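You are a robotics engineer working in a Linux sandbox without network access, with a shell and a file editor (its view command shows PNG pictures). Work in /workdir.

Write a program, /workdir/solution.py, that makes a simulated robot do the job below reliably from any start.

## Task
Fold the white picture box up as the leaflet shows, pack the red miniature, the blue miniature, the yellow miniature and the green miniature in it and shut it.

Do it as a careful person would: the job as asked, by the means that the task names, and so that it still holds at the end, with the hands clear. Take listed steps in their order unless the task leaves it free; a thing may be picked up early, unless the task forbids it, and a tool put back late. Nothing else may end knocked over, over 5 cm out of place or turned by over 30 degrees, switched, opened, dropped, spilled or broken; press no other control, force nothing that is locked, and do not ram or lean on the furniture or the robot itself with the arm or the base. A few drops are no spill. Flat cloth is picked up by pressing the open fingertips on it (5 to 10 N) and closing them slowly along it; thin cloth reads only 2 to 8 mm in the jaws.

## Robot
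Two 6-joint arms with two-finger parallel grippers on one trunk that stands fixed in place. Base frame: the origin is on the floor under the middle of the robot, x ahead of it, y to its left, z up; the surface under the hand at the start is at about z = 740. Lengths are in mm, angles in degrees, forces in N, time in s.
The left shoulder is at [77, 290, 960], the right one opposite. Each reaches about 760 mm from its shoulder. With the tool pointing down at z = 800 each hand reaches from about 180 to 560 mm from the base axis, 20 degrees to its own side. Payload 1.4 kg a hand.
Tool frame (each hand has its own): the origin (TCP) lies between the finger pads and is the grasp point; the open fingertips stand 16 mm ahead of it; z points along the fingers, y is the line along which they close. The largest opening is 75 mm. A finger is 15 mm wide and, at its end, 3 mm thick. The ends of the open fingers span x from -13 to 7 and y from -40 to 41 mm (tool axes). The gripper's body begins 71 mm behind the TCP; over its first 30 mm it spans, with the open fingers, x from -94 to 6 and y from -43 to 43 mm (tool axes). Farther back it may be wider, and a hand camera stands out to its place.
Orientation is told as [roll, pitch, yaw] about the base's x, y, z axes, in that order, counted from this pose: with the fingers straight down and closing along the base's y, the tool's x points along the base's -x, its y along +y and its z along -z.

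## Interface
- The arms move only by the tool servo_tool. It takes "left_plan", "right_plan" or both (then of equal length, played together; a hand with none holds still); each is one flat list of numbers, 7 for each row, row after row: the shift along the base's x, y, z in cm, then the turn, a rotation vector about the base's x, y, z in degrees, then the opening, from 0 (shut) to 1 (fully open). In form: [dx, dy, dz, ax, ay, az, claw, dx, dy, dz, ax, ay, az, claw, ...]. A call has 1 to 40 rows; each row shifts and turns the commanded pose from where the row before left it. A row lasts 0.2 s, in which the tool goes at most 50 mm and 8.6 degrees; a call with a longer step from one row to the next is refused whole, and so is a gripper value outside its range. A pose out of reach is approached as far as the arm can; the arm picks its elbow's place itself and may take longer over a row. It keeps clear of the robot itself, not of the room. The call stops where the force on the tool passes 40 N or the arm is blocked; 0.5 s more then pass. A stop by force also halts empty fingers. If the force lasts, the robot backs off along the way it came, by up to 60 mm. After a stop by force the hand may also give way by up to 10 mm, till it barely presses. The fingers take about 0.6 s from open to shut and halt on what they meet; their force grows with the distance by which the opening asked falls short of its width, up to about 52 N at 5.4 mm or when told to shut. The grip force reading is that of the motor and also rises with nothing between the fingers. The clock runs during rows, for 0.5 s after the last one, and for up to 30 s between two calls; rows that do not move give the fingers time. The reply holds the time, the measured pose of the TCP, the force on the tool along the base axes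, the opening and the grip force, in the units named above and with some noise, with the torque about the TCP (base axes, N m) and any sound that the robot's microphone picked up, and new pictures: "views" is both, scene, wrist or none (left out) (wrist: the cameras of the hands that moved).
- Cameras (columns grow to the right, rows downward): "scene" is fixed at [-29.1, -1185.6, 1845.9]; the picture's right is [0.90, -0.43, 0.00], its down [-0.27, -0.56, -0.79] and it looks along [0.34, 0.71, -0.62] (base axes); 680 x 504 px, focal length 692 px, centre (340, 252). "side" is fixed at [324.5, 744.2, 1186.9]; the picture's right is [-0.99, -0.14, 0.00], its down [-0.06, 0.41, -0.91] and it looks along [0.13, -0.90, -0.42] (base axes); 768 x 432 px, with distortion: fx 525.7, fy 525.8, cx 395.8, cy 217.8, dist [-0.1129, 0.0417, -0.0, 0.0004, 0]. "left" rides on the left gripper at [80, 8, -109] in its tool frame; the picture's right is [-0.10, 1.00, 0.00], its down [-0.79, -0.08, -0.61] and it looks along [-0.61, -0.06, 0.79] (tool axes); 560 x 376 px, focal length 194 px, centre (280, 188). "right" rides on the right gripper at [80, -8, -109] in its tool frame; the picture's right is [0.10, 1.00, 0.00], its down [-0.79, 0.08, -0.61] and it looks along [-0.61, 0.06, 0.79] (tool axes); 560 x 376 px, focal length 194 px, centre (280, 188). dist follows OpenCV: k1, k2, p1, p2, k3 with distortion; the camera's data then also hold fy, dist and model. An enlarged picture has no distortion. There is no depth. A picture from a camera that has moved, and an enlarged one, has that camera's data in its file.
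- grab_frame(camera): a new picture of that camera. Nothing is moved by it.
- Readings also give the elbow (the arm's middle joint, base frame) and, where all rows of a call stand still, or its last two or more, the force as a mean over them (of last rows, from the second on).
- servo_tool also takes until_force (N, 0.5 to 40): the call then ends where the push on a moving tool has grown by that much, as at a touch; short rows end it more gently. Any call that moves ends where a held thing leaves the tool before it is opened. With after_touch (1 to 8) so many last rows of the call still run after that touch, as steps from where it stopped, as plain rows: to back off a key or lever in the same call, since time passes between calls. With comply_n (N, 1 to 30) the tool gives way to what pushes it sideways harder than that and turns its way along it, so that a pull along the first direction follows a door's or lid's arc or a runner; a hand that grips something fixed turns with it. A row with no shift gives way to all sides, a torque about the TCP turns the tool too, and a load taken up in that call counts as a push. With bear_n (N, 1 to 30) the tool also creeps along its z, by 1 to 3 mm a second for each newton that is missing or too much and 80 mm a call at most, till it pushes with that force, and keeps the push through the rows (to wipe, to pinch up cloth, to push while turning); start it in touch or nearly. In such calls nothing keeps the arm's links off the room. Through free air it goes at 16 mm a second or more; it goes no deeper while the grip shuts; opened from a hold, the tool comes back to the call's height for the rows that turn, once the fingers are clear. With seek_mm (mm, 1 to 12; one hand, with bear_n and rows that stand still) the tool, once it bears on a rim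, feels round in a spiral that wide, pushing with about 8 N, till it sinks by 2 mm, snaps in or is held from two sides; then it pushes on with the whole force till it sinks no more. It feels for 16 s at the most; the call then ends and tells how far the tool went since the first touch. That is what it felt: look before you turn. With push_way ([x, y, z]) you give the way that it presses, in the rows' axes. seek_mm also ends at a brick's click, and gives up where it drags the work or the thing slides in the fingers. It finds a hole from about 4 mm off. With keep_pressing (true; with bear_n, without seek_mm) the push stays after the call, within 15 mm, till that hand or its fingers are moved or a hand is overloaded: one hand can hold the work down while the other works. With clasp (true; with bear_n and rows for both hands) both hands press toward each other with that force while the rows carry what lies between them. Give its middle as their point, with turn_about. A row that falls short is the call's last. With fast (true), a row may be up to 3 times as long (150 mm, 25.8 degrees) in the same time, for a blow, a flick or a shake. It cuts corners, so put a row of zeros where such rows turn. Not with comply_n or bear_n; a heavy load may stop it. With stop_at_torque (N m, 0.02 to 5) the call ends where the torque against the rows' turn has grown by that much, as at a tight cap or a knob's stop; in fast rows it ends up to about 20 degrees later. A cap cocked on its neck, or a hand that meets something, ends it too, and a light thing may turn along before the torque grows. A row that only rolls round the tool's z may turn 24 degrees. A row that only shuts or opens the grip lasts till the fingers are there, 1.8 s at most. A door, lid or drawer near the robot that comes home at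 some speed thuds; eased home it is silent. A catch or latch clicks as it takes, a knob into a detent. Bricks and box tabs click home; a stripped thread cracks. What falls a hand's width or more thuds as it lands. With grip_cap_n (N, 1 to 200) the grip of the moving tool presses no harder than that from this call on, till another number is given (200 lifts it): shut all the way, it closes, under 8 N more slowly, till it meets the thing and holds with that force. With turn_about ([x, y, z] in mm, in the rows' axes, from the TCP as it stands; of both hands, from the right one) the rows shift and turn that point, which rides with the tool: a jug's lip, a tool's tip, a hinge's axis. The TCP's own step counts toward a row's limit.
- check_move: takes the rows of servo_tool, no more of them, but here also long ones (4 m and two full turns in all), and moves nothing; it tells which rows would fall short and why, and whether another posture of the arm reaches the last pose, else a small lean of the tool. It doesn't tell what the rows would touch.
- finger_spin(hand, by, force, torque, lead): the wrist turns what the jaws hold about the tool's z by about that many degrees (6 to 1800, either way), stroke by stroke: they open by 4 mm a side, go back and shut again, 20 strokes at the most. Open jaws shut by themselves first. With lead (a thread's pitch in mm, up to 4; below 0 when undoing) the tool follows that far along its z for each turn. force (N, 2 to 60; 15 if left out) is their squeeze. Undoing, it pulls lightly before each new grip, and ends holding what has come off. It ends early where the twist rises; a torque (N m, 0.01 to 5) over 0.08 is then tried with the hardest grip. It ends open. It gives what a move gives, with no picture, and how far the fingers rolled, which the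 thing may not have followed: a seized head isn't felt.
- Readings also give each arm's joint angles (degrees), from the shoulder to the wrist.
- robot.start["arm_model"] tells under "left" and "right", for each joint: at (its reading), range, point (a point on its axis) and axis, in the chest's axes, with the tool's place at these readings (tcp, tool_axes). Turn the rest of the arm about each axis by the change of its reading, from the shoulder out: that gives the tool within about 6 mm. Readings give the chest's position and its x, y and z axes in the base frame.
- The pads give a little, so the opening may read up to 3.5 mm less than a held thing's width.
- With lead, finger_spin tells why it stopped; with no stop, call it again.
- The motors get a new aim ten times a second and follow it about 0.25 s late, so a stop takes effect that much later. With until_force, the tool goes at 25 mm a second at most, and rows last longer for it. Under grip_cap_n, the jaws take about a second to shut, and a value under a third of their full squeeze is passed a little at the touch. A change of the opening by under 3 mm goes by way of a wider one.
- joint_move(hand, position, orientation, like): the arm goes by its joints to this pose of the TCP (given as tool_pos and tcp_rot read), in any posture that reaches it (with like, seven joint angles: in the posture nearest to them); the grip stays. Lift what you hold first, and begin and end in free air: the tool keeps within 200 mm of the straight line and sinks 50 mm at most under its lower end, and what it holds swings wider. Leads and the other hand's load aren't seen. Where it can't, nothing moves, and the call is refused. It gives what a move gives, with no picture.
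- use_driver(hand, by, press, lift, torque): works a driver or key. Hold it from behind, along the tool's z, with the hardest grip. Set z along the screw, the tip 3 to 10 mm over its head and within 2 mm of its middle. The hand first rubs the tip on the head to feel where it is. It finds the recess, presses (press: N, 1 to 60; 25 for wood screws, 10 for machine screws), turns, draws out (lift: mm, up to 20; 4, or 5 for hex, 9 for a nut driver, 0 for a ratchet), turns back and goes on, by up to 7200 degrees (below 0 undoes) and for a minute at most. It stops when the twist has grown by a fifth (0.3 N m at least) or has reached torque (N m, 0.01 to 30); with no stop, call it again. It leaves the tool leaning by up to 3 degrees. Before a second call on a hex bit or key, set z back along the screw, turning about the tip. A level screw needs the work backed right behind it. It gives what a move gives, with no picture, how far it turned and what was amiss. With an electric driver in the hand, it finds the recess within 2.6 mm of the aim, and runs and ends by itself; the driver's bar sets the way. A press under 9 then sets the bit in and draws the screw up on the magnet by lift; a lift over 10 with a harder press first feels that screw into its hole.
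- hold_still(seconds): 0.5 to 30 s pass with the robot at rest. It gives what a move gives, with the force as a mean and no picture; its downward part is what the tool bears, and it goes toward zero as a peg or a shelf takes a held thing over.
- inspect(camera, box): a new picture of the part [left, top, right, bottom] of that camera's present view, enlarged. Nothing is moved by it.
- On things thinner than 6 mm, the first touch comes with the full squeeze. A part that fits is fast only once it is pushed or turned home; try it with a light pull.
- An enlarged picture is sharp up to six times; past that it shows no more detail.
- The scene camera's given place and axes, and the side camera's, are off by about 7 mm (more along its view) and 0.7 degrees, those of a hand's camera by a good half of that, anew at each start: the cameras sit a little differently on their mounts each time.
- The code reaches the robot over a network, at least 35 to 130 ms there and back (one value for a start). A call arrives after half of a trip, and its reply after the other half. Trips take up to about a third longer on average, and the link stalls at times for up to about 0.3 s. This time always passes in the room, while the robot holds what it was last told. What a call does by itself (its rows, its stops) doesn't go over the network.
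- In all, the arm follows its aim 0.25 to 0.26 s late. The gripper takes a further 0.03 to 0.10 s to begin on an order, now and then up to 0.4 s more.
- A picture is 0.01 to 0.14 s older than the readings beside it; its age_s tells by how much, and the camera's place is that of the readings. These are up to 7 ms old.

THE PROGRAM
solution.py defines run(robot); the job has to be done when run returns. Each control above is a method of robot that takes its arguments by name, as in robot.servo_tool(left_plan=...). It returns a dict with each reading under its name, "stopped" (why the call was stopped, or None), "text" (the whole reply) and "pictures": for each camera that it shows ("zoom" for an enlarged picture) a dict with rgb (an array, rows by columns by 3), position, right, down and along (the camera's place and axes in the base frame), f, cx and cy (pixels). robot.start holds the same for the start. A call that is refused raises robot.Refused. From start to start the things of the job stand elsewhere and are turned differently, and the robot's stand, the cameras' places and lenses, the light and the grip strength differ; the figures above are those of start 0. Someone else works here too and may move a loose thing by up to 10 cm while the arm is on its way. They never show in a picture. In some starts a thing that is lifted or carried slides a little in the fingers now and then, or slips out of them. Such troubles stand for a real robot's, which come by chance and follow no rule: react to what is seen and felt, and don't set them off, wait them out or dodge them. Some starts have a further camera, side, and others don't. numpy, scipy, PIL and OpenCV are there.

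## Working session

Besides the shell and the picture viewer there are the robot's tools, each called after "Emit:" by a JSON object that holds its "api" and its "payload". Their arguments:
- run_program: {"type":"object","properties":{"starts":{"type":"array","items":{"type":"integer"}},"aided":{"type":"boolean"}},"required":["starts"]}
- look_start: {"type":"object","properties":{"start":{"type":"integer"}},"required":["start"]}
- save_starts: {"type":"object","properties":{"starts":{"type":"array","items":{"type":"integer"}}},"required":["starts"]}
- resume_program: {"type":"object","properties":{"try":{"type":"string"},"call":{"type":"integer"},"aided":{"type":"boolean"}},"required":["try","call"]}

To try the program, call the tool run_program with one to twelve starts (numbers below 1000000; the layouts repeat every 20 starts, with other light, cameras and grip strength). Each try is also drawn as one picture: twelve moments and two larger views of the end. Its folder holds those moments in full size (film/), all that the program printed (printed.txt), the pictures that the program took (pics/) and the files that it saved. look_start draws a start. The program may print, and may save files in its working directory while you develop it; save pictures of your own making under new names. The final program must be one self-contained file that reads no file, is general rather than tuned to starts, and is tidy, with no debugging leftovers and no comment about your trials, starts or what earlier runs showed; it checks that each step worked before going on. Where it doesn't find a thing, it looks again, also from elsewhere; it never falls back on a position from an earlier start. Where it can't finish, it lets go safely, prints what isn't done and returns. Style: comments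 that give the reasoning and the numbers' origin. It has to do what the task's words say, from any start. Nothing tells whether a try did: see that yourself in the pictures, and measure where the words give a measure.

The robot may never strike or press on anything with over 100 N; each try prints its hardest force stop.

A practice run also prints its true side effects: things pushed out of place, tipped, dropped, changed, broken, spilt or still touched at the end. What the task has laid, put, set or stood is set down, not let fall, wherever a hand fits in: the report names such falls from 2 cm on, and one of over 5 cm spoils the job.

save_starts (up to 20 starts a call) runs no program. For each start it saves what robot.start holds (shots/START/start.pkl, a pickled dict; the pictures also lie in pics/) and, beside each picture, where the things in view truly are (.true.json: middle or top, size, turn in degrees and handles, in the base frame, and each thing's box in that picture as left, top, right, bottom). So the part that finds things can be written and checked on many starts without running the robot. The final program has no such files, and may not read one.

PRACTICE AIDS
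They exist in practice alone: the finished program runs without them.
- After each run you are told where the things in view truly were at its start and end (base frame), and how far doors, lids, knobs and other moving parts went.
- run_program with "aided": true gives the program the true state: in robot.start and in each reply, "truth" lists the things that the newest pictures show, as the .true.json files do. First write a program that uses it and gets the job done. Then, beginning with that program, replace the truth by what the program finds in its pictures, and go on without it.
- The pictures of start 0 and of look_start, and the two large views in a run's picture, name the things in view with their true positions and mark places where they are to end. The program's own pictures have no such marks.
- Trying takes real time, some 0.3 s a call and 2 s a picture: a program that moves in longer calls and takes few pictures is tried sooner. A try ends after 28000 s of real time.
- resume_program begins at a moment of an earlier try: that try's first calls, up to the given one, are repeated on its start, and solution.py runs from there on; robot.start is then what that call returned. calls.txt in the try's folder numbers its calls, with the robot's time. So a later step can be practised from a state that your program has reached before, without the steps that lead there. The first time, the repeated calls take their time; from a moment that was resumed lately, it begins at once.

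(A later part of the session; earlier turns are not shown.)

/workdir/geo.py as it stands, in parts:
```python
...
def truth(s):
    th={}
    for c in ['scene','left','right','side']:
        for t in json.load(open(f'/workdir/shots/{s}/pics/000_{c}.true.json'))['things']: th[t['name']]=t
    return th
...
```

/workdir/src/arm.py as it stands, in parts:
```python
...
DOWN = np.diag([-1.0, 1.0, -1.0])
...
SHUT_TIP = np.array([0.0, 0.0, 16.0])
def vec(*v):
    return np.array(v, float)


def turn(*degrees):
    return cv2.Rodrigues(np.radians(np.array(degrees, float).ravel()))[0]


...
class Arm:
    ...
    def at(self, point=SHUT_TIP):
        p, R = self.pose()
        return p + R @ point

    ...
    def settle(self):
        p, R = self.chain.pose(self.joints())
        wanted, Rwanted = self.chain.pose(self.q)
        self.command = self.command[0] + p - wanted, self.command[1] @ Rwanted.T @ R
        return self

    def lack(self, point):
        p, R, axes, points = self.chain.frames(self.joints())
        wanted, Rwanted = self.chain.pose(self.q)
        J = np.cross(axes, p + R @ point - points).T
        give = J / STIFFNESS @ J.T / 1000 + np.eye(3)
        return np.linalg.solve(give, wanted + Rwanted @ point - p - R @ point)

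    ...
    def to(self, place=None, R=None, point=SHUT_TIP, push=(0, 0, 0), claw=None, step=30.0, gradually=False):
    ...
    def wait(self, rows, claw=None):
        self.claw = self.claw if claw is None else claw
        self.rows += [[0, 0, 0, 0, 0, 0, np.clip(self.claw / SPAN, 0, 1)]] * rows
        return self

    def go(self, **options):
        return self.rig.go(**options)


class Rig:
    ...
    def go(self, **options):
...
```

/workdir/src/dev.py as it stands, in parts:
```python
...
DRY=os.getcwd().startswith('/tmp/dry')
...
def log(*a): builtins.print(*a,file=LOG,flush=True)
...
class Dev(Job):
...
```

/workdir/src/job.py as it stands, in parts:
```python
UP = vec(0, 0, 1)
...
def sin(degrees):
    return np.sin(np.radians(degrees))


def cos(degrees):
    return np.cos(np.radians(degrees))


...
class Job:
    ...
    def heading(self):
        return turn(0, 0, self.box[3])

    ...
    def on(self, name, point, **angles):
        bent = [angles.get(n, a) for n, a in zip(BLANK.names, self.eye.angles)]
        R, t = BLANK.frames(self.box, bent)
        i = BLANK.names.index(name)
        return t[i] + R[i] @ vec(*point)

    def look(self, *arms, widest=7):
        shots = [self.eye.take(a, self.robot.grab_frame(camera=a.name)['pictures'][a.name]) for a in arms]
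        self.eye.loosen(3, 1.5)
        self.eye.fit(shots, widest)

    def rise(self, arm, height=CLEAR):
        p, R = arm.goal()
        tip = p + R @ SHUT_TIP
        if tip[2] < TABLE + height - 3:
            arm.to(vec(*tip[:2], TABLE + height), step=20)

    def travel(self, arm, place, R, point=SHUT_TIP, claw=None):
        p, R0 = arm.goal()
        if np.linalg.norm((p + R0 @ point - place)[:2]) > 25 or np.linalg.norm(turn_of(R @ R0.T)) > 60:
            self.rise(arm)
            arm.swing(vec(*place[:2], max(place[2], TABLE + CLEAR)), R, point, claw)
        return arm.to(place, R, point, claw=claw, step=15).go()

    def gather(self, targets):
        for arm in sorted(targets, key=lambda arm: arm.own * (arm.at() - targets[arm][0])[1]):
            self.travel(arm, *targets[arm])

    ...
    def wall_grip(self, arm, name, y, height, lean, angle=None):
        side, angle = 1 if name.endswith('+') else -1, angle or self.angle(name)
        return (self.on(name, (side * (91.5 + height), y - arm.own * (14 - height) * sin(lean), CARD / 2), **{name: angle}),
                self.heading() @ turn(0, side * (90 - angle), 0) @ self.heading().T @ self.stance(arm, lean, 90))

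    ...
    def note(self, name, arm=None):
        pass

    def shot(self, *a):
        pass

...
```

```bash
cd /workdir && cat src/job.py
```

```text
UP = vec(0, 0, 1)
CLEAR = 75.0
HEEL = vec(6, 0, 16)
REACH = {'side': 39.0, 'wing': 30.5, 'flap': 32.6, 'inner': 36.4}


class Trouble(Exception):
    pass


def sin(degrees):
    return np.sin(np.radians(degrees))


def cos(degrees):
    return np.cos(np.radians(degrees))


def sprung(angle):
    return max(0.0, 0.6 * (angle - 15))


class Pinch:
    def __init__(self, job, arm, name, along, lean):
        self.job, self.arm, self.name = job, arm, name
        i = BLANK.names.index(name)
        self.axis = BLANK.axis[i]
        self.out = np.cross(UP, self.axis)
        self.reach = REACH[name.rstrip('+-')]
        self.hinge = BLANK.pivot[i] + np.abs(self.axis) * along + UP * CARD / 2
        own = arm.own
        self.upright = turn(-own * lean, 0, 0) @ turn(0, 0, -own * 90) @ DOWN if self.out[0] else turn(0, -lean, 0) @ DOWN
        self.corner = -6 * np.sign(np.round(self.upright[2, 0], 3))
        self.inward = -np.sign(self.upright[:, 1] @ self.out)

    def R(self, roll):
        return self.job.heading() @ turn(self.axis * roll) @ self.upright

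    def anchor(self, opening):
        return vec(self.corner, self.inward * opening / 2, 16)

    def spot(self, inset, height=0.0):
        return self.job.place(*(self.hinge - self.out * inset + UP * height))

    def force(self, down):
        return vec(down / 4 * max(0, 1 - self.roll / 30) * (self.out[0] < 0), 0, -down)

    def aim(self, inset, opening, roll):
        self.inset, self.opening, self.wide, self.roll = inset, opening, opening, roll
        return self

    def straddle(self, angle):
        return self.aim(-1.5, self.reach * cos(angle) + 4.5, -0.5)

    def target(self, height):
        return self.spot(self.inset, height), self.R(self.roll), self.anchor(self.opening)

    def land(self, down, both=False):
        self.arm.settle().to(*self.target(10), step=8).to(*self.target(0), step=3)
        self.foot = self.anchor(0 if both else self.opening)
        self.arm.to(point=self.foot, push=self.force(down))

    def ease(self):
        excess = np.linalg.norm(self.arm.force()) - 31
        if excess > 0:
            self.arm.to(point=self.foot, push=self.arm.push * (1 - excess / np.linalg.norm(self.arm.push)))

    def bite(self, force, lift=0.0):
        arm = self.arm
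        if not arm.wait(1, claw=arm.opening() - 5.5).go():
            return False
        for k in range(9):
            self.job.trace(arm)
            if arm.grip() > force:
                break
            if k > 2 and lift:
                self.opening = arm.opening()
                self.tilt(self.roll + lift, 1)
            if not arm.wait(1, claw=min(arm.claw - 1.05, arm.opening() - 2.2)).go():
                return False
        self.opening = arm.opening()
        return arm.grip() > 5

    def tilt(self, roll, step):
        self.roll = roll
        self.arm.to(R=self.R(roll), point=self.anchor(self.opening), push=self.arm.push, step=step)

    def twist(self, roll, down):
        self.roll = roll
        order = self.arm.claw - (1.05 if self.arm.grip() < 11 else 0)
        self.arm.to(*self.target(0), self.force(down), order, 2)

    def leave(self):
        self.arm.to(point=self.anchor(self.opening), push=-UP * 4, claw=self.wide + 4, step=3)
        self.arm.to(self.spot(5, 6), self.R(3), self.anchor(self.wide + 4), step=7)
        self.job.rise(self.arm)


class Job:
    def __init__(self, robot):
        self.robot, self.rig = robot, Rig(robot)
        self.left, self.right = self.rig.left, self.rig.right
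        self.eye = Tracker(self.rig)
        self.box = self.eye.box

    def heading(self):
        return turn(0, 0, self.box[3])

    def place(self, *point):
        return self.box[:3] + self.heading() @ vec(*point)

    def angle(self, name):
        return self.eye.angles[BLANK.names.index(name)]

    def on(self, name, point, **angles):
        bent = [angles.get(n, a) for n, a in zip(BLANK.names, self.eye.angles)]
        R, t = BLANK.frames(self.box, bent)
        i = BLANK.names.index(name)
        return t[i] + R[i] @ vec(*point)

    def look(self, *arms, widest=7):
        shots = [self.eye.take(a, self.robot.grab_frame(camera=a.name)['pictures'][a.name]) for a in arms]
        self.eye.loosen(3, 1.5)
        self.eye.fit(shots, widest)

    def rise(self, arm, height=CLEAR):
        p, R = arm.goal()
        tip = p + R @ SHUT_TIP
        if tip[2] < TABLE + height - 3:
            arm.to(vec(*tip[:2], TABLE + height), step=20)

    def travel(self, arm, place, R, point=SHUT_TIP, claw=None):
        p, R0 = arm.goal()
        if np.linalg.norm((p + R0 @ point - place)[:2]) > 25 or np.linalg.norm(turn_of(R @ R0.T)) > 60:
            self.rise(arm)
            arm.swing(vec(*place[:2], max(place[2], TABLE + CLEAR)), R, point, claw)
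        return arm.to(place, R, point, claw=claw, step=15).go()

    def gather(self, targets):
        for arm in sorted(targets, key=lambda arm: arm.own * (arm.at() - targets[arm][0])[1]):
            self.travel(arm, *targets[arm])

    def park(self, arm):
        self.travel(arm, vec(330, arm.own * 330, TABLE + 170), DOWN, claw=SPAN)

    def calibrate(self):
        pictures = {self.left: [], self.right: []}
        views = ((40, 150, 150, -20, 0, -20), (90, 130, 110, -10, -20, -75), (60, 130, 100, -35, 0, 30))
        for k, (ahead, aside, height, roll, pitch, yaw) in enumerate(views):
            for arm, own in ((self.left, 1), (self.right, -1)):
                place = vec(max(self.box[0] + ahead, 340), np.clip(self.box[1] - 60, -60, 60) + own * aside, TABLE + height)
                arm.swing(place, turn(roll * own, pitch, 0) @ turn(0, 0, yaw * own) @ DOWN, claw=SPAN)
            self.rig.go()
            for arm, picture in zip(pictures, self.look(self.left, self.right, widest=14 if k == 0 else 7)):
                pictures[arm].append(picture)
        for arm in pictures:
            self.eye.see_fingers(arm, pictures[arm])

    def stance(self, arm, lean, yaw):
        return self.heading() @ turn(-arm.own * lean, 0, 0) @ turn(0, 0, -arm.own * yaw) @ DOWN

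    def press(self, spots, force, lean=15, opening=SPAN, square=True):
        undo = np.eye(3) if square else self.heading().T
        self.gather({arm: (self.place(*spot, 16), undo @ self.stance(arm, lean, 90), HEEL, opening)
                     for arm, spot in spots.items()})
        for arm, spot in spots.items():
            arm.settle().to(self.place(*spot, CARD), point=HEEL, step=3).to(point=HEEL, push=-UP * force)
        self.rig.go()

    def lift(self, arm):
        arm.to(step=3)
        self.rise(arm)

    def drag(self, goal):
        spots = {}
        for arm, y in ((self.left, 86), (self.right, -142)):
            spots[arm] = (-82 if self.place(-82, y, 0)[0] > 240 else 82, y)
        self.press(spots, 13, lean=18, opening=0, square=False)
        start = {arm: self.place(*spot, CARD) for arm, spot in spots.items()}
        ways = {arm: (goal[:3] + (*spot, CARD) - start[arm]) * 1.1 for arm, spot in spots.items()}
        extra = {arm: ways[arm] / max(4, np.linalg.norm(ways[arm])) * 6.5 for arm in spots}
        legs = int(max(np.linalg.norm(way) for way in ways.values()) / 60) + 1
        for share in [*(np.arange(1, legs + 1) / legs), 1, 1]:
            for arm in spots:
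                arm.to(start[arm] + ways[arm] * share, point=HEEL, push=extra[arm] - UP * 13, step=10)
            self.rig.go()
            for arm in spots:
                extra[arm] = np.clip(extra[arm] + arm.lack(HEEL) * (1, 1, 0), -12, 12)
        for arm in spots:
            arm.to(point=HEEL, push=-UP * 13)
            self.lift(arm)
            arm.wait(1, claw=SPAN)
        self.rig.go()
        self.box[:] = goal
        self.eye.loosen(8, 3)
        self.look(self.left, self.right, widest=14)

    def handle(self, height, tipped=0, unfolded=0):
        angle = self.angle('side+') - unfolded
        tip = turn(0, -tipped, 0)
        point = vec(-91.5, 0, CARD / 2) + tip @ vec(183 + height * cos(angle), 65 + height * 0.6, height * sin(angle))
        return self.place(*point), self.heading() @ tip @ turn(0, 90 - angle, 0) @ turn(-33, 0, 0) @ turn(0, 0, -90) @ DOWN

    def take_handle(self):
        self.travel(self.left, *self.handle(55), claw=36)
        self.look(self.left)
        self.left.settle().to(*self.handle(14), step=8).wait(1, claw=0).go()

    def leave_handle(self):
        self.left.to(*self.handle(14), step=8).wait(1, claw=30)
        self.rise(self.left)
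        self.left.wait(1, claw=SPAN).go()
        self.eye.loosen(5, 2)

    def carry(self, goal):
        self.park(self.right)
        self.take_handle()
        self.left.to(*self.handle(14, 3), step=8)
        self.box[:] = goal
        self.left.to(*self.handle(14, 3), step=12)
        self.leave_handle()
        self.look(self.left, widest=10)

    def prise(self):
        self.travel(self.left, *self.handle(55), claw=36)
        self.press({self.right: (-103, -62)}, 20, lean=23, opening=0)
        self.take_handle()
        way = [(tipped, tipped * 0.3) for tipped in range(5, 61, 5)]
        for tipped, unfolded in way:
            self.left.to(*self.handle(14, tipped, unfolded), push=turn(0, -tipped, 0) @ UP * min(2, tipped / 10))
            if tipped in (20, 45): self.rig.go(); self.note('side- side+')
        self.rig.go()
        self.rig.reply = self.robot.hold_still(seconds=10)
        self.note('side- side+'); self.shot('side')
        for tipped, unfolded in way[-2:3:-1]:
            self.left.to(*self.handle(14, tipped, unfolded))
        self.lift(self.right.wait(len(self.left.rows)))
        self.rig.go()
        self.left.to(*self.handle(14, 10), step=8)
        self.leave_handle()
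        self.eye.expect(12, **{'side-': 33})

    def room(self, y):
        R, t = BLANK.frames(vec(0, y, 0, 0), self.eye.angles)
        rim = BLANK.rim(R, t, vec(0, 0, 1000))[0]
        level = np.abs(rim[:, 1:2] - self.board[:, 1]) < 10
        return (self.board[:, 0] - rim[:, :1])[level].min(initial=1000)

    def slide(self, x, y, margin):
        goal = vec(min(x, self.room(y) - margin - 3), y, self.box[2], 0)
        for _ in range(6):
            if (np.abs(goal - self.box) < (9, 25, 9, 4)).all():
                return
            self.carry(goal) if self.angle('side+') > 65 else self.drag(goal)
        raise Trouble('the blank does not slide into place')

    def lever(self, *hands):
        angle = self.angle(hands[0].name)
        catcher = hands[-1] if angle < 7 else None
        for hand in hands:
            hand.aim(13, hand.reach + 17, -3) if hand is catcher else hand.straddle(angle)
        self.gather({hand.arm: (*hand.target(hand.reach * sin(angle) + 22), hand.opening) for hand in hands})
        self.look(*[hand.arm for hand in hands])
        for hand in hands:
            hand.land(23, both=hand is catcher)
        good = self.rig.go()
        for hand in hands:
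            self.trace(hand.arm, 1)
            hand.ease()
        good = good and self.rig.go()
        if good and catcher:
            good = catcher.bite(8.5)
            catcher.tilt(3, 1.1)
            self.rig.go()
        for hand in hands:
            if good and hand is catcher:
                hand.arm.wait(1, claw=hand.opening + 7).go()
                hand.straddle(7)
                hand.arm.to(step=3).to(*hand.target(14), claw=hand.opening, step=8, gradually=True).go()
                hand.land(23)
                self.rig.go()
                hand.ease()
                self.rig.go()
            good = good and hand.bite(12.5, 0.4)
        for roll in (5, 10, 16, 24, 32, 41, 50) if good else ():
            for hand in hands:
                hand.twist(roll, np.interp(roll + angle, (20, 50), (23, 10)))
            self.rig.go()
            if max(hand.arm.grip() for hand in hands) < 1:
                break
            if roll in (10, 50):
                self.probe(hands[0])
        else:
            self.rig.reply = self.robot.hold_still(seconds=5)
        for hand in hands:
            hand.leave()
        self.rig.go()
        self.eye.expect(12, **{hands[0].name: sprung(max(angle, 7) + hands[0].roll)})

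    def overfold(self, hand):
        start, arm = self.angle(hand.name), hand.arm
        hand.aim(12, 12 + hand.reach * cos(start) + 8, 0)
        self.travel(arm, *hand.target(hand.reach * sin(start) + 15), hand.opening)
        self.look(arm)
        hand.land(12)
        arm.wait(1, claw=hand.opening - 8).go()
        for hand.roll, share in ((8, 0.7), (15, 0.5), (22, 0.35), (29, 0.2), (35, 0), (44, 0), (51, 0)):
            hand.opening = max(CARD, hand.wide * share)
            hand.inset = min(hand.inset, max(CARD, hand.opening / 3))
            arm.to(*hand.target(0), hand.force(10), hand.wide * share, 3, True).go()
        self.rig.reply = self.robot.hold_still(seconds=15)
        self.note(hand.name)
        arm.to(hand.spot(CARD), hand.R(20), hand.anchor(CARD), -UP * 4, step=4).go()
        arm.to(hand.spot(10, 2), hand.R(5), hand.anchor(30), claw=30, step=5)
        self.rise(arm)
        self.rig.go()
        self.eye.expect(8, **{hand.name: 80})

    def crease(self, name, middle, apart, leans, y):
        for _ in range(10):
            angle = self.angle(name)
            if angle > 74:
                return
            self.slide(338, y, 12) if name.endswith('+') else self.slide(362, y, 2)
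            if angle < 16 and name == 'side-':
                self.prise()
            elif angle < 16:
                self.lever(Pinch(self, self.left, name, middle + apart, leans[0]),
                           Pinch(self, self.right, name, middle - apart, leans[1]))
            else:
                self.park(self.right)
                (self.lever if angle < 33 else self.overfold)(Pinch(self, self.left, name, middle + 30, 20))
            self.look(self.left, widest=10)
        raise Trouble('the %s does not stay up' % name)

    def fold_far_side(self):
        self.crease('side+', 0, 72, (20, 22), 0)

    def fold_near_side(self):
        self.crease('side-', 0, 72, (20, 22), 0)

    def sweep(self, arm, name):
        i = BLANK.names.index(name)
        side, end = np.sign(BLANK.outline[i][0, 0]), np.sign(BLANK.pivot[i, 1])
        R = self.stance(arm, 0, -55)
        if side > 0:
            R = turn(0, -10, 0) @ R
        def spot(angle, height=0):
            return self.on(name, (side * 106, end * 126, -7), **{name: angle}) + UP * height
        start = self.angle(name) - 30
        self.travel(arm, spot(start, 45), R, claw=0)
        self.look(arm)
        arm.settle().to(spot(start), step=8)
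        for angle in np.arange(start + 12, 148, 12):
            arm.to(spot(angle), step=8)
        arm.to(spot(148)).go()
        self.rig.reply = self.robot.hold_still(seconds=12)
        self.note(name, arm)
        arm.to(spot(110), step=8).to(spot(70), step=8).to(spot(70, 50), step=15).go()
        self.eye.expect(10, **{name: 78})
        self.look(arm)

    def fold_ears(self):
        self.slide(362, 0, 2)
        for arm, holder, y, pair in ((self.left, self.right, -150, 'ear'), (self.right, self.left, 140, 'heel')):
            self.park(arm)
            self.press({holder: (0, y)}, 20)
            for name in (pair + '+', pair + '-'):
                for _ in range(3):
                    if self.angle(name) < 65:
                        self.sweep(arm, name)
            self.lift(holder)
            self.rise(arm)
            self.rig.go()

    def wall_grip(self, arm, name, y, height, lean, angle=None):
        side, angle = 1 if name.endswith('+') else -1, angle or self.angle(name)
        return (self.on(name, (side * (91.5 + height), y - arm.own * (14 - height) * sin(lean), CARD / 2), **{name: angle}),
                self.heading() @ turn(0, side * (90 - angle), 0) @ self.heading().T @ self.stance(arm, lean, 90))

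    def roll_front(self):
        arm, holder = self.left, self.right
        def pose(front, top, inner, tilt, opening=0):
            return (self.on('inner', (-15, 166, -1), front=front, top=top, inner=inner),
                    self.heading() @ turn(-tilt, 0, 0) @ DOWN, vec(0, -opening / 2, 16))
        place, R, point = pose(4, 0, 0, 55)
        back = self.heading() @ vec(0, 35, 0)
        self.gather({arm: (place + back + UP * 25, R, point, 0), holder: (*self.wall_grip(holder, 'side-', -45, 55, 22), SHUT_TIP, 36)})
        self.look(arm, holder)
        grip = self.wall_grip(holder, 'side-', -45, 14, 22)
        holder.settle().to(*grip, step=8).wait(1, claw=0)
        arm.settle().to(place + back, step=8).go()
        holder.to(grip[0] + UP * 25, turn(0, 4, 0) @ grip[1], step=8).go()
        arm.to(place, step=8).go()
        holder.to(*grip, step=8).to(push=-UP * 22).go()
        self.note('front top inner side-', holder)
        self.look(holder)
        root = vec(0, 0, 30)
        held, origin = holder.at(root), self.box[:3].copy()
        way = [(f, 0, 0, 55) for f in (15, 30, 45, 60, 75, 90)]
        way += [(90, t, 0, 55 - t * 2 / 3) for t in (15, 30, 45, 60, 75, 90)] + [(90, 90, 15, -5), (90, 90, 15, -5, 48)]
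        way += [(90, 90, i, -5 + i / 18, 12 + 23.4 * cos(i) - 2.4 * sin(i) + max(0, 50 - i) / 3) for i in (30, 40, 50, 60, 70, 80, 90)]
        extra = np.zeros(3)
        for stage in way:
            place, R, point = pose(*stage)
            bent = sum(stage[:3])
            push = self.heading() @ vec(0, -sin(min(bent, 180)), cos(min(bent, 180))) * np.interp(bent, (90, 120, 195), (2, 4, 8))
            arm.to(place, R, point, push + extra, -2 * point[1], 6, True).go()
            if bent == 75:
                holder.to(R=self.wall_grip(holder, 'side-', -45, 14, 22, 95)[1], point=root, push=holder.push, step=4).go()
            extra = np.clip(extra + 0.7 * arm.lack(point), -8, 8)
            self.box[:2] = (origin + holder.at(root) - held)[:2]
            if bent > 20: self.note('front top inner ear+ ear- side+ side-')
            if stage[:3] in ((90, 90, 15), (90, 90, 50)): self.shot('side')
        arm.to(place, R, point, -UP * 5, claw=0).wait(3).go()
        self.note('front top inner ear+ ear- side+ side-'); self.shot('side')
        arm.to(step=3).wait(1, claw=35)
        self.rise(arm)
        holder.to(step=4).wait(1, claw=30)
        self.rise(holder)
        self.rig.go()
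        self.look(arm, holder); self.shot('side')

    def note(self, name, arm=None):
        pass

    def shot(self, *a):
        pass

    def probe(self, hand):
        pass

    def trace(self, arm, force=0):
        pass


STEPS = ['calibrate', 'fold_far_side', 'fold_near_side', 'fold_ears', 'roll_front']
```

```bash
cd /workdir && cat src/eye.py src/dev.py src/x.py
```

```text
FINGER_APEX = vec(6.0, 39.0, 13.5)
LOCAL = vec(0.12, 0.2, 0.25, 0.25, 0.25, 0.2)


def hand_parts(opening):
    parts = []
    for side in (1, -1):
        y = opening / 2
        parts.append(vec((6, y, 16), (-6, y, 16), (6, y + 3, 16), (-6, y + 3, 16), (6, y + 9, -15), (-30, y + 9, -15),
                         (6, y, -15), (-30, y, -15)) * vec(1, side, 1))
        parts.append(vec((6, y + 9, -15), (-30, y + 9, -15), (6, y, -15), (-30, y, -15), (6, y + 30, -60),
                         (-95, y + 30, -62), (6, y, -62), (-95, y, -62)) * vec(1, side, 1))
    wide = max(45, opening / 2 + 32)
    parts.append(np.array([(x, y, z) for x in (8, -95) for y in (wide, -wide) for z in (-58, -100)], float))
    return parts


def tube(a, b, radius):
    return np.array([end + radius * d for end in (a, b) for d in np.vstack([np.eye(3), -np.eye(3)]) * 1.3])


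class Tracker:
    def __init__(self, rig):
        self.rig = rig
        hand = [1.2, 1.2, 1.2, 2.5, 2.5, 2.5] + [0.3] * 12 + [*LOCAL] + [4.0] * 3 + [0.4] * 3
        self.P = np.diag(vec(10, 10, 3, 3, *[0.2] * 15, *hand, *hand) ** 2)
        self.x = np.zeros(len(self.P))
        self.box, self.angles = self.x[:4], self.x[4:19]
        self.first, self.seen_at, self.mount = {}, {}, {}
        for k, arm in enumerate((rig.left, rig.right)):
            self.first[arm] = 19 + 30 * k
            self.seen_at[arm] = arm.q
            p, R = arm.reading()
            view = View(rig.reply['pictures'][arm.name])
            self.mount[arm] = R.T @ (view.eye - p), R.T @ view.R
            arm.error = lambda q, arm=arm: self.basis(arm, q) @ self.x[self.first[arm]:self.first[arm] + 24]

    def kinship(self, arm, q):
        return np.exp(-np.linalg.norm(q - self.seen_at[arm]) / 40)

    def basis(self, arm, q):
        a = np.radians(2 * q)
        return np.hstack([np.eye(6), np.diag(np.sin(a)), np.diag(np.cos(a)), np.eye(6) * self.kinship(arm, q)])

    def camera_in_tool(self, arm):
        off = self.x[self.first[arm] + 24:self.first[arm] + 30]
        return self.mount[arm][0] + off[:3], turn(off[3:]) @ self.mount[arm][1]

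    def aim(self, view, arm, q):
        p, R, axes, points = arm.chain.frames(arm.true(q))
        eye, Rc = self.camera_in_tool(arm)
        view.eye, view.R = p + R @ eye, R @ Rc
        moves = np.zeros((6, len(self.x)))
        k = self.first[arm]
        moves[:, k:k + 24] = np.vstack([np.radians(np.cross(axes, view.eye - points).T), axes.T]) @ self.basis(arm, q)
        moves[:3, k + 24:k + 27] = moves[3:, k + 27:k + 30] = R
        return moves

    def cover(self, view, arm):
        for other in self.first:
            p, R, _, joints = other.chain.frames(other.true(other.joints()))
            parts = [part @ R.T + p for part in hand_parts(other.opening())]
            if other is not arm:
                parts += [tube(p + R @ vec(-45, 0, -100), joints[4], 35), tube(joints[4], joints[3], 35),
                          tube(joints[3], joints[2], 35), tube(p + R @ vec(0, 0, -120), p + R @ vec(90, 0, -115), 20)]
            for part in parts:
                part = part[(part - view.eye) @ view.R[:, 2] > 5]
                if len(part) > 2:
                    uv = np.clip(view.project(part), -5000, 5000).astype(np.int32)
                    cv2.fillConvexPoly(view.free, cv2.convexHull(uv), 0)
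        view.free = cv2.erode(view.free, np.ones((9, 9), np.uint8))

    def forget(self, index, sd, value=None):
        self.P[index, :] = self.P[:, index] = 0
        self.P[index, index] = sd ** 2
        if value is not None:
            self.x[index] = value

    def expect(self, sd, **angles):
        for name, value in angles.items():
            self.forget(4 + BLANK.names.index(name), sd, value)

    def loosen(self, mm, degrees):
        self.P[[0, 1, 3], [0, 1, 3]] += vec(mm, mm, degrees) ** 2

    def frames(self):
        return BLANK.frames(self.box, self.angles)

    def take(self, arm, picture):
        q = arm.joints()
        local = np.arange(18, 24) + self.first[arm]
        keep = 0.9 * self.kinship(arm, q)
        self.x[local] *= keep
        self.P[local, :] *= keep
        self.P[:, local] *= keep
        self.P[local, local] += (1 - keep ** 2) * LOCAL ** 2
        self.seen_at[arm] = q
        view = View(picture)
        self.aim(view, arm, q)
        self.cover(view, arm)
        return view, arm, q

    def equations(self, shot, R, t, sigma):
        view = shot[0]
        camera = self.aim(*shot)
        keep, points, slope, miss, trust = view.edges(R, t, sigma)
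        J = -np.c_[slope, np.radians(np.cross(points - view.eye, slope))] @ camera
        J[:, :3] = slope
        J[:, 3] = np.radians(np.cross(points - t[0], slope)[:, 2])
        axes, pivots = np.einsum('kij,kj->ki', R, BLANK.axis), np.einsum('kij,kj->ki', R, BLANK.pivot) + t
        lever = np.cross(points[:, None] - pivots, slope[:, None])
        J[:, 4:19] = np.radians((lever * axes).sum(2)) * BLANK.moves[BLANK.owner[keep]]
        return J, miss, trust

    def fit(self, shots, widest):
        before, prior = self.x.copy(), np.linalg.inv(self.P)
        for sigma in [s for s in (14, 10, 7, 5, 3.5, 2.5, 1.7, 1.2, 0.8) if s <= widest for _ in range(2)]:
            R, t = self.frames()
            J, miss, trust = (np.concatenate(v) for v in zip(*[self.equations(s, R, t, sigma) for s in shots]))
            weighted = J.T * trust / (1.5 * sigma) ** 2
            H = weighted @ J + prior
            self.x += np.linalg.solve(H, weighted @ miss - prior @ (self.x - before))
        self.P = np.linalg.inv(H)
        return (trust > 0.4).sum(), len(trust)

    def see_fingers(self, arm, pictures):
        view = View(pictures[0])
        bright = np.max([p['rgb'][..., 1] for p in pictures], 0).astype(np.float32)
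        k = self.first[arm] + 24
        for side in (1, -1):
            apex = FINGER_APEX * vec(1, side, 1)
            view.eye, view.R = self.camera_in_tool(arm)
            guess = view.project(apex)
            left, top = guess.astype(int) - 22
            patch = cv2.resize(bright[top:top + 50, left:left + 45], None, fx=4, fy=4, interpolation=cv2.INTER_CUBIC)
            dark = patch < np.percentile(patch, (3, 60)).mean()
            _, labels, stats, _ = cv2.connectedComponentsWithStats(dark.astype(np.uint8))
            rows, columns = np.nonzero(labels == 1 + np.argmax(stats[1:, cv2.CC_STAT_AREA]))
            found = vec(columns[rows < rows.min() + 12].mean(), rows.min()) / 4 - 0.375 + (left, top)
            slope = np.array([view.project(apex + d) - guess for d in np.eye(3)]).T
            J = np.zeros((2, len(self.x)))
            J[:, k:k + 6] = -np.c_[slope, np.radians(np.cross(apex - view.eye, slope))]
            gain = self.P @ J.T @ np.linalg.inv(J @ self.P @ J.T + 0.3 ** 2 * np.eye(2))
            self.x += gain @ (found - guess)
            self.P -= gain @ J @ self.P


import pickle,builtins,os,traceback
DRY=os.getcwd().startswith('/tmp/dry')
LOG=open('log.txt','w')
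def log(*a): builtins.print(*a,file=LOG,flush=True)
def f1(v,f='%.1f'): return '('+' '.join(f%x for x in np.ravel(v))+')'
TN={'left side':'side+','right side':'side-','left front ear':'ear+','right front ear':'ear-','left back ear':'heel+','right back ear':'heel-','front wall':'front','wall top':'top','inner wall':'inner','back wall':'back','lid':'lid','left lid wing':'wing+','right lid wing':'wing-','lid flap':'flap'}
def tr(r): return {t['name'].replace('white picture box','').strip():t for t in r.get('truth',[])}
def tangs(r): return {TN[k]:v['now'] for k,v in tr(r).items() if 'now' in v and k in TN}
def save(n,rgb): cv2.imwrite(n+'.jpg',rgb[...,::-1],[cv2.IMWRITE_JPEG_QUALITY,92])
def draw(v,R,t):
    im=v.rgb.copy(); keep,P,sl,miss,w=v.edges(R,t,1)
    for u,ww in zip(v.project(P),w): cv2.circle(im,tuple(int(x) for x in np.round(u)),1,(255,0,0) if ww<.4 else (0,0,255),-1)
    return im
class Spy:
    def __init__(s,robot,start,n): s.r,s.start,s.n,s.Refused=robot,start,n,robot.Refused; s.truth={}; s.box=None; s.things={}
    def __getattr__(s,k):
        def call(**a):
            r=getattr(s.r,k)(**a); s.n+=1; s.truth.update(tangs(r)); s.seen=tangs(r); s.things.update(tr(r))
            if '' in tr(r): t=tr(r)['']; s.box=vec(*t['centre'],(t['yaw']+360)%360-180,t['tilt'])
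            for l in r['text'].split('\n'):
                if l and not l.startswith(('time','left_','right_','chest','left joints','right joints','stops so far')) and k in('servo_tool','hold_still'): log('  >>',s.n,l.replace('stopped in ','').replace('; the commanded pose is now the measured one','').replace('out of reach, approached as far as the arm can','OOR')[:130])
            return r
        return call
class Dev(Job):
    n=0; rec=[]
    def local(s,P): return s.heading().T@(P-s.box[:3])
    def look(s,*arms,widest=7):
        pics=[s.robot.grab_frame(camera=a.name)['pictures'][a.name] for a in arms]
        shots=[s.eye.take(a,p) for a,p in zip(arms,pics)]
        prior=s.eye.x[:19].copy(),np.sqrt(np.diag(s.eye.P)[:19])
        if not DRY:
            s.eye.expect(1,**s.robot.truth); s.eye.loosen(3,1.5)
            if s.off is not None and np.abs((s.robot.box[[0,1,3]]+s.off)-s.box[[0,1,3]]).max()>8: log('  jump',f1(s.robot.box[[0,1,3]]+s.off-s.box[[0,1,3]])); s.box[[0,1,3]]=s.robot.box[[0,1,3]]+s.off
        q=s.eye.fit(shots,widest) if not DRY else (0,0)
        if DRY: return pics
        s.off=s.box[[0,1,3]]-s.robot.box[[0,1,3]]
        s.rec.append(dict(shots=[(v.rgb,v.free,v.eye,v.R,v.f,v.centre) for v,_,_ in shots],x=s.eye.x[:19].copy(),prior=prior,truth=dict(s.robot.truth),things=dict(s.robot.things)))
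        for v,a,_ in shots: save('v%03d'%s.n,draw(v,*s.eye.frames())); s.n+=1
        log('v%03d'%(s.n-1),'#%d'%s.robot.n,''.join(a.name[0] for a in arms),'%d/%d'%q,f1(s.box,'%.0f'),'off',f1(s.off,'%.0f'),' '.join('%s=%.0f'%(k,v) for k,v in s.robot.truth.items() if abs(v-s.last.get(k,0))>1.5)); s.last.update({k:v for k,v in s.robot.truth.items() if abs(v-s.last.get(k,0))>1.5})
        return pics
    def note(s,name,arm=None,keep=False):
        arm=arm or s.left
        r=s.robot.inspect(camera=arm.name,box=[100,20,460,300]); R=s.rig.reply
        if keep: save('v%03d'%s.n,r['pictures']['zoom']['rgb']); s.n+=1
        p,Rr=arm.pose(); gp,gR=arm.goal()
        log('   ',' '.join('%s=%.0f'%(n,s.robot.truth.get(n,-99)) for n in name.split()),'o%.1f/%.1f g%.0f'%(arm.opening(),arm.claw,arm.grip()),'e',f1(s.heading().T@(p+Rr@SHUT_TIP-gp-gR@SHUT_TIP),'%.0f'),'push',f1(arm.push,'%.0f'),'F',f1(R[arm.name+'_force'],'%.0f'))
    def trace(s,arm,force=0): DRY or builtins.print(' F'+f1(arm.force(),'%.0f') if force else ' %s%.0f/g%.0f'%(arm.name[0],arm.opening(),arm.grip()),file=LOG,end='')
    def probe(s,hand,tag=''):
        if DRY: return
        arm=hand.arm; e=s.eye; x,P,seen=e.x.copy(),e.P.copy(),dict(e.seen_at)
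        pic=s.robot.grab_frame(camera=arm.name)['pictures'][arm.name]
        shot=e.take(arm,pic); k=np.arange(18,24)+e.first[arm]; e.P[k,k]+=1.5**2; e.expect(.3,**s.robot.truth)
        e.P[:4,:]=e.P[:,:4]=0; e.P[range(4),range(4)]=1e-4
        q=e.fit([shot],10); p,R=arm.pose(); o=arm.opening(); loc=lambda P:((s.local(P)-hand.hinge)@hand.out,s.local(P)[2])
        log('   ',tag,'%s=%.0f'%(hand.name,s.robot.truth.get(hand.name,-99)),'A'+f1(loc(p+R@hand.anchor(o))),'B'+f1(loc(p+R@hand.anchor(-o))),'%d/%d'%q,'o%.1f/%.1f g%.0f'%(o,arm.claw,arm.grip()))
        e.x[:]=x; e.P[:]=P; e.seen_at=seen
    def shot(s,cam='scene',at=(0,0,20),w=110):
        if DRY: return
        if cam in('left','right'): box=[100,20,460,300]
        else:
            u=View(s.robot.start['pictures'][cam]).project(s.place(*at)); box=[int(max(0,u[0]-w)),int(max(0,u[1]-w*.7)),int(u[0]+w),int(u[1]+w*.7)]
        r=s.robot.inspect(camera=cam,box=box); save('v%03d'%s.n,r['pictures']['zoom']['rgb']); log('v%03d'%s.n,'zoom',cam); s.n+=1
    def state(s):
        e=s.eye
        return dict(start=s.robot.start,n=s.robot.n,truth=s.robot.truth,tbox=s.robot.box,things=s.robot.things,reply={k:v for k,v in s.rig.reply.items() if k!='pictures'},x=e.x,P=e.P,seen=[e.seen_at[a] for a in(s.left,s.right)],
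            arms=[{k:getattr(a,k) for k in('command','q','push','claw','slip','rows')} for a in(s.left,s.right)],job={k:v for k,v in s.__dict__.items() if k not in('robot','rig','left','right','eye','box','n','last')})
    def restore(s,c):
        e=s.eye; e.x[:]=c['x']; e.P[:]=c['P']; s.rig.reply=c['reply']; s.robot.truth,s.robot.box,s.robot.things=c['truth'],c['tbox'],c['things']; s.__dict__.update(c['job'])
        for a,q,d in zip((s.left,s.right),c['seen'],c['arms']): e.seen_at[a]=q; a.__dict__.update(d)
WORST={}; GAP=45
def planned(rig,arm,q,aim):
    if not DRY: return
    o=rig.left if arm is rig.right else rig.right; b=arm.chain.balls(q,arm.claw); c=arm.chain.balls(aim,arm.claw)[:20]; c=c[c[:,2]-c[:,3]<880]
    where=tuple(f.name+':%d'%f.lineno for f in traceback.extract_stack() if f.filename.endswith('solution.py') and f.name not in('planned','add','to','swing','run','travel','rise'))
    for k,v,lim in(('gap',gap(b,o.chain.balls(o.q,o.claw)),GAP),('stand',(c[:,0]-c[:,3]).min(initial=999),160)):
        if v<lim and v<WORST.get((k,arm.name,where),999): WORST[k,arm.name,where]=v
Rig.planned=planned
def board(start):
    t=tr(start); m=np.array([v['centre'][:2] for k,v in t.items() if 'miniature' in k and 'goal' not in k])
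    c=m.mean(0); u=np.linalg.svd(m-c)[2][0]; u*=np.sign(u[1])
    return np.array([c+u*k-vec(u[1],-u[0])*42.5 for k in np.linspace(-165,165,67)])
def run(robot):
    c=pickle.load(open(RESUME,'rb')) if RESUME else None
    if DRY and c: robot.r.update(c['reply'])
    spy=Spy(robot,c['start'] if c else robot.start,c['n'] if c else 0); s=Dev(spy); s.off=None; s.last={}
    s.board=board(spy.start)
    if c: s.restore(c)
    else:
        t=tr(robot.start)['']; s.box[:]=*t['centre'][:2],740,(t['yaw']+360)%360-180
    try:
        for step in TODO or STEPS:
            log('==',step,'#%d'%spy.n); pickle.dump(s.state(),open('ck_%s.pkl'%step,'wb')); getattr(s,step)(); s.rig.go()
        pickle.dump(s.state(),open('ck_end.pkl','wb'))
    except Exception as e: log('CRASH',repr(e),[(f.name,f.lineno) for f in traceback.extract_tb(e.__traceback__)])
    for k,v in WORST.items(): log('WARN',k,'%.0f'%v)
    log('== end #%d'%spy.n); pickle.dump(s.rec,open('rec.pkl','wb'))
def pre(self):
        arm, holder = self.left, self.right
        self.park(arm); self.press({holder: (0, -150)}, 20)
        for name in ('ear+','ear-'): self.sweep(arm, name)
        self.travel(arm,*self.wall_grip(arm,'side+',30,55,20),claw=30); self.look(arm)
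        arm.settle().to(*self.wall_grip(arm,'side+',30,14,20),step=8).wait(1,claw=0).to(*self.wall_grip(arm,'side+',30,14,20,100),push=-UP*5,step=5).wait(25).go()
        self.note('side+')
        arm.to(*self.wall_grip(arm,'side+',30,14,20,88),step=5).wait(1,claw=24); self.rise(arm); self.lift(holder); self.rig.go(); self.look(arm)
Dev.pre=pre
def ex(self):
        arm, holder = self.left, self.right
        def pose(front, top, inner, tilt, opening=0):
            return (self.on('inner', (-15, np.interp(front,(20,70),(168,161)), -1), front=front, top=top, inner=inner),
                    self.heading() @ turn(-tilt, 0, 0) @ DOWN, vec(0, -opening / 2, 16))
        place, R, point = pose(4, 0, 0, 55)
        back = self.heading() @ vec(0, 35, 0)
        self.gather({arm: (place + back + UP * 25, R, point, 0), holder: (*self.wall_grip(holder, 'side-', -45, 55, 22), SHUT_TIP, 36)})
        self.look(arm, holder)
        grip = self.wall_grip(holder, 'side-', -45, 14, 22)
        holder.settle().to(*grip, step=8).wait(1, claw=0)
        arm.settle().to(place + back, step=8).go()
        holder.to(grip[0] + UP * 25, turn(0, 4, 0) @ grip[1], step=8).go()
        arm.to(place, step=8).go()
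        holder.to(*grip, step=8).to(push=vec(0,2,-24)).go()
        self.look(holder)
        root = vec(0, 0, 30)
        held, origin = holder.at(root), self.box[:3].copy()
        way = [(f, 0, 0, 55) for f in (15, 30, 45, 60, 75, 90)]
        way += [(90, t, 0, 55 - t * 2 / 3) for t in (15, 30, 45, 60,70,80,90)]+[(90,90,i,-5-i/2) for i in (10,20,30)]
        extra = np.zeros(3)
        for stage in way:
            place, R, point = pose(*stage)
            bent = sum(stage[:3])
            push = self.heading() @ vec(0, -sin(min(bent, 180)), cos(min(bent, 180))) * np.interp(bent, (90, 120, 180), (2, 6, 8))
            arm.to(place, R, point, push + extra, -2 * point[1], 6, True).go()
            if bent == 75:
                holder.to(R=self.wall_grip(holder, 'side-', -45, 14, 22, 95)[1], point=root, push=holder.push, step=4).go()
            extra = np.clip(extra + 0.7 * arm.lack(point), -8, 8)
            self.box[:2] = (origin + holder.at(root) - held)[:2]
            if bent > 70: self.note('front top inner ear+ ear- side+ side-')
        self.shot('side')
Dev.ex=ex
```

```bash
cd /workdir
cat > src/x.py <<'E'
def ex(self):
        arm, holder = self.left, self.right
        ALL='front top inner ear+ ear- side+ side-'
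        def pose(front, top, inner, tilt, opening=0):
            return (self.on('inner', (-15, np.interp(front,(20,70),(168,161)), -1), front=front, top=top, inner=inner),
                    self.heading() @ turn(-tilt, 0, 0) @ DOWN, vec(0, -opening / 2, 16))
        place, R, point = pose(4, 0, 0, 55)
        back = self.heading() @ vec(0, 35, 0)
        self.gather({arm: (place + back + UP * 25, R, point, 0), holder: (*self.wall_grip(holder, 'side-', -45, 55, 22), SHUT_TIP, 36)})
        self.look(arm, holder)
        grip = self.wall_grip(holder, 'side-', -45, 14, 22)
        holder.settle().to(*grip, step=8).wait(1, claw=0)
        arm.settle().to(place + back, step=8).go()
        holder.to(grip[0] + UP * 25, turn(0, 4, 0) @ grip[1], step=8).go()
        arm.to(place, step=8).go()
        holder.to(*grip, step=8).to(push=vec(0,2,-24)).go()
        self.look(holder)
        root = vec(0, 0, 30)
        held, origin = holder.at(root), self.box[:3].copy()
        way = [(f, 0, 0, 55) for f in (15, 30, 45, 60, 75, 90)]
        way += [(90, t, 0, 55 - t * 2 / 3) for t in (15, 30, 45, 60,70,80,90)]+[(90,90,i,-5-i) for i in (10,20,20,20)]
        extra = np.zeros(3)
        def stage_(stage,track=True):
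            nonlocal extra
            place, R, point = pose(*stage)
            bent = sum(stage[:3])
            push = self.heading() @ vec(0, -sin(min(bent, 185)), cos(min(bent, 185))) * np.interp(bent, (90, 120, 180,200), (2, 6, 8,11))
            arm.to(place, R, point, push + extra, -2 * point[1], 6, True).go()
            if bent == 75:
                holder.to(R=self.wall_grip(holder, 'side-', -45, 14, 22, 95)[1], point=root, push=holder.push, step=4).go()
            extra = np.clip(extra + 0.7 * arm.lack(point), -8, 8)
            if track: self.box[:2] = (origin + holder.at(root) - held)[:2]
            if bent > 160: self.note(ALL)
            return place,R,point
        for stage in way: stage_(stage)
        self.shot('side')
        if self.robot.truth['top']<80 or DRY:
            log('swap')
            holder.to(step=4).wait(1,claw=30); self.rise(holder); self.rig.go(); self.note(ALL)
            self.travel(holder,*self.wall_grip(holder,'side+',-65,55,25),claw=36); self.look(holder)
            holder.settle().to(*self.wall_grip(holder,'side+',-65,14,25),step=8).wait(1,claw=0).to(*self.wall_grip(holder,'side+',-65,14,25,96),push=-UP*15,step=4).go(); self.note(ALL)
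            held, origin = holder.at(root), self.box[:3].copy()
            stage_(way[-1]); stage_(way[-1]); self.shot('side')
        way=[(90,90,20,-25,20),(90,90,20,-25,44),(90,90,22,-12,44),(90,90,27,0,40)]
        way+=[(90, 90, i, 0, 10 + 18.4 * cos(i) + 1.4 * sin(i) + max(0, 50 - i) / 3) for i in (35, 45, 55, 65, 75, 85)]
        for stage in way: place,R,point=stage_(stage)
        arm.to(place, R, point, -UP * 10, claw=0).wait(3).go()
        self.note(ALL); self.shot('side')
        arm.to(step=3).wait(1, claw=35)
        self.rise(arm)
        holder.to(step=4).wait(1, claw=30)
        self.rise(holder)
        self.rig.go()
        self.look(arm, holder); self.shot('side')
Dev.ex=ex
E
./mk 4 061 ex ex
```

```text
resume try 061_start4 call 288
dry ok
swap
WARN ('gap', 'left', ('ex:1115', 'stage_:1108')) 19
WARN ('gap', 'right', ('ex:1119',)) 9
WARN ('gap', 'right', ('ex:1120',)) -60
WARN ('gap', 'right', ('ex:1121',)) -17
WARN ('gap', 'left', ('ex:1123', 'stage_:1108')) -13
WARN ('gap', 'left', ('ex:1126', 'stage_:1108')) -9
== end #356
```

```bash
cd /workdir && python3 - <<'E'
s=open('src/x.py').read()
s=s.replace("'side-', -45, 55, 22","'side-', -55, 55, 32").replace("'side-', -45, 14, 22","'side-', -55, 14, 32")
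s=s.replace("(90,90,i,-5-i) for i in (10,20,20,20)","(90,90,i,-5) for i in (10,20,20,20)")
s=s.replace("-65,55,25","-72,55,38").replace("-65,14,25","-72,14,38").replace("(-15, np","(-35, np")
s=s.replace("way=[(90,90,20,-25,20)","way=[(90,90,20,-24),(90,90,20,-24,20)").replace("-25,44","-20,44")
open('src/x.py','w').write(s)
E
./mk 4 061 ex ex
```

```text
resume try 061_start4 call 288
dry ok
== ex #288
swap
WARN ('gap', 'right', ('ex:1120',)) 31
WARN ('gap', 'left', ('ex:1126', 'stage_:1108')) 20
== end #358
```

Emit:
{"api": "resume_program", "payload": {"try": "061_start4", "call": 288, "aided": true}}

```text
start 4: the program ran to its end; ended at 580 s after 74 calls; force stops 0; side effects: none; picture: runs/062_start4/film.png
truly, at the start (base frame, mm): white picture box middle [328.0, 4.0, 741.0], turned 170.0 degrees; red miniature middle [573.0, -113.0, 754.0], turned 85.0 degrees; white picture box inside top [327.0, 3.0, 743.0], turned 170.0 degrees; blue miniature middle [585.0, -31.0, 754.0], turned 80.0 degrees; yellow miniature middle [596.0, 50.0, 754.0], turned 83.0 degrees; green miniature middle [607.0, 131.0, 754.0], turned 79.0 degrees; white picture box back wall middle [308.0, -110.0, 741.0], turned to -0.0 degrees (shut 90.0, open 0.0); white picture box inner wall middle [355.0, 164.0, 741.0], turned to 0.0 degrees (shut 90.0, open 0.0); white picture box wall top middle [351.0, 142.0, 741.0], turned to 0.0 degrees (shut 90.0, open 0.0); white picture box front wall middle [347.0, 119.0, 741.0], turned to -0.0 degrees (shut 90.0, open 0.0); white picture box left back ear middle [417.0, -128.0, 741.0], turned to 0.0 degrees (shut 90.0, open 0.0); white picture box lid middle [289.0, -220.0, 741.0], turned to 0.0 degrees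 (shut 90.0, open 0.0); white picture box right back ear middle [199.0, -91.0, 741.0], turned to 0.0 degrees (shut 90.0, open 0.0); white picture box right front ear middle [238.0, 139.0, 741.0], turned to 0.0 degrees (shut 90.0, open 0.0); white picture box left front ear middle [457.0, 101.0, 741.0], turned to 0.0 degrees (shut 90.0, open 0.0); white picture box left lid wing middle [389.0, -239.0, 741.0], turned to 0.0 degrees (shut 90.0, open 0.0)
truly, at the end (base frame, mm): white picture box middle [370.0, 55.0, 741.0], turned 174.0 degrees; red miniature middle [573.0, -113.0, 754.0], turned 85.0 degrees; white picture box inside top [370.0, 54.0, 743.0], turned 174.0 degrees; blue miniature middle [585.0, -31.0, 754.0], turned 80.0 degrees; yellow miniature middle [596.0, 50.0, 754.0], turned 83.0 degrees; green miniature middle [607.0, 131.0, 754.0], turned 79.0 degrees; white picture box inner wall middle [381.0, 167.0, 793.0], turned to 22.5 degrees (shut 90.0, open 0.0); white picture box right front ear middle [308.0, 157.0, 765.0], turned to 86.2 degrees (shut 90.0, open 0.0); white picture box wall top middle [382.0, 177.0, 774.0], turned to 51.0 degrees (shut 90.0, open 0.0); white picture box right side middle [275.0, 65.0, 761.0], turned to 80.1 degrees (shut 90.0, open 0.0); white picture box front wall middle [380.0, 165.0, 756.0], turned to 47.1 degrees (shut 90.0, open 0.0); white picture box left front ear middle [450.0, 146.0, 764.0], turned to 78.7 degrees (shut 90.0, open 0.0); white picture box left side middle [464.0, 46.0, 761.0], turned to 81.5 degrees (shut 90.0, open 0.0); white picture box right back ear middle [287.0, -35.0, 764.0], turned to 77.2 degrees (shut 90.0, open 0.0); white picture box left back ear middle [433.0, -52.0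, 764.0], turned to 71.0 degrees (shut 90.0, open 0.0); white picture box back wall middle [359.0, -60.0, 743.0], turned to 3.0 degrees (shut 90.0, open 0.0)
truly, parts that move: white picture box back wall turns from 90 (shut) to 0 (open) degrees: -0 at the start, -0 to 4.2 on the way, 3 at the end; white picture box inner wall turns from 90 (shut) to 0 (open) degrees: 0 at the start, 0 to 45.2 on the way, 22.5 at the end; white picture box wall top turns from 90 (shut) to 0 (open) degrees: 0 at the start, -0.3 to 92.9 on the way, 51 at the end; white picture box front wall turns from 90 (shut) to 0 (open) degrees: -0 at the start, -1.4 to 90.8 on the way, 47.1 at the end; white picture box left back ear turns from 90 (shut) to 0 (open) degrees: 0 at the start, 0 to 71.3 on the way, 71 at the end; white picture box lid turns from 90 (shut) to 0 (open) degrees: 0 at the start, -1.2 to 0.2 on the way, -1.1 at the end; white picture box right back ear turns from 90 (shut) to 0 (open) degrees: 0 at the start, 0 to 77.6 on the way, 77.2 at the end; white picture box right front ear turns from 90 (shut) to 0 (open) degrees: 0 at the start, 0 to 144.4 on the way, 86.2 at the end
```

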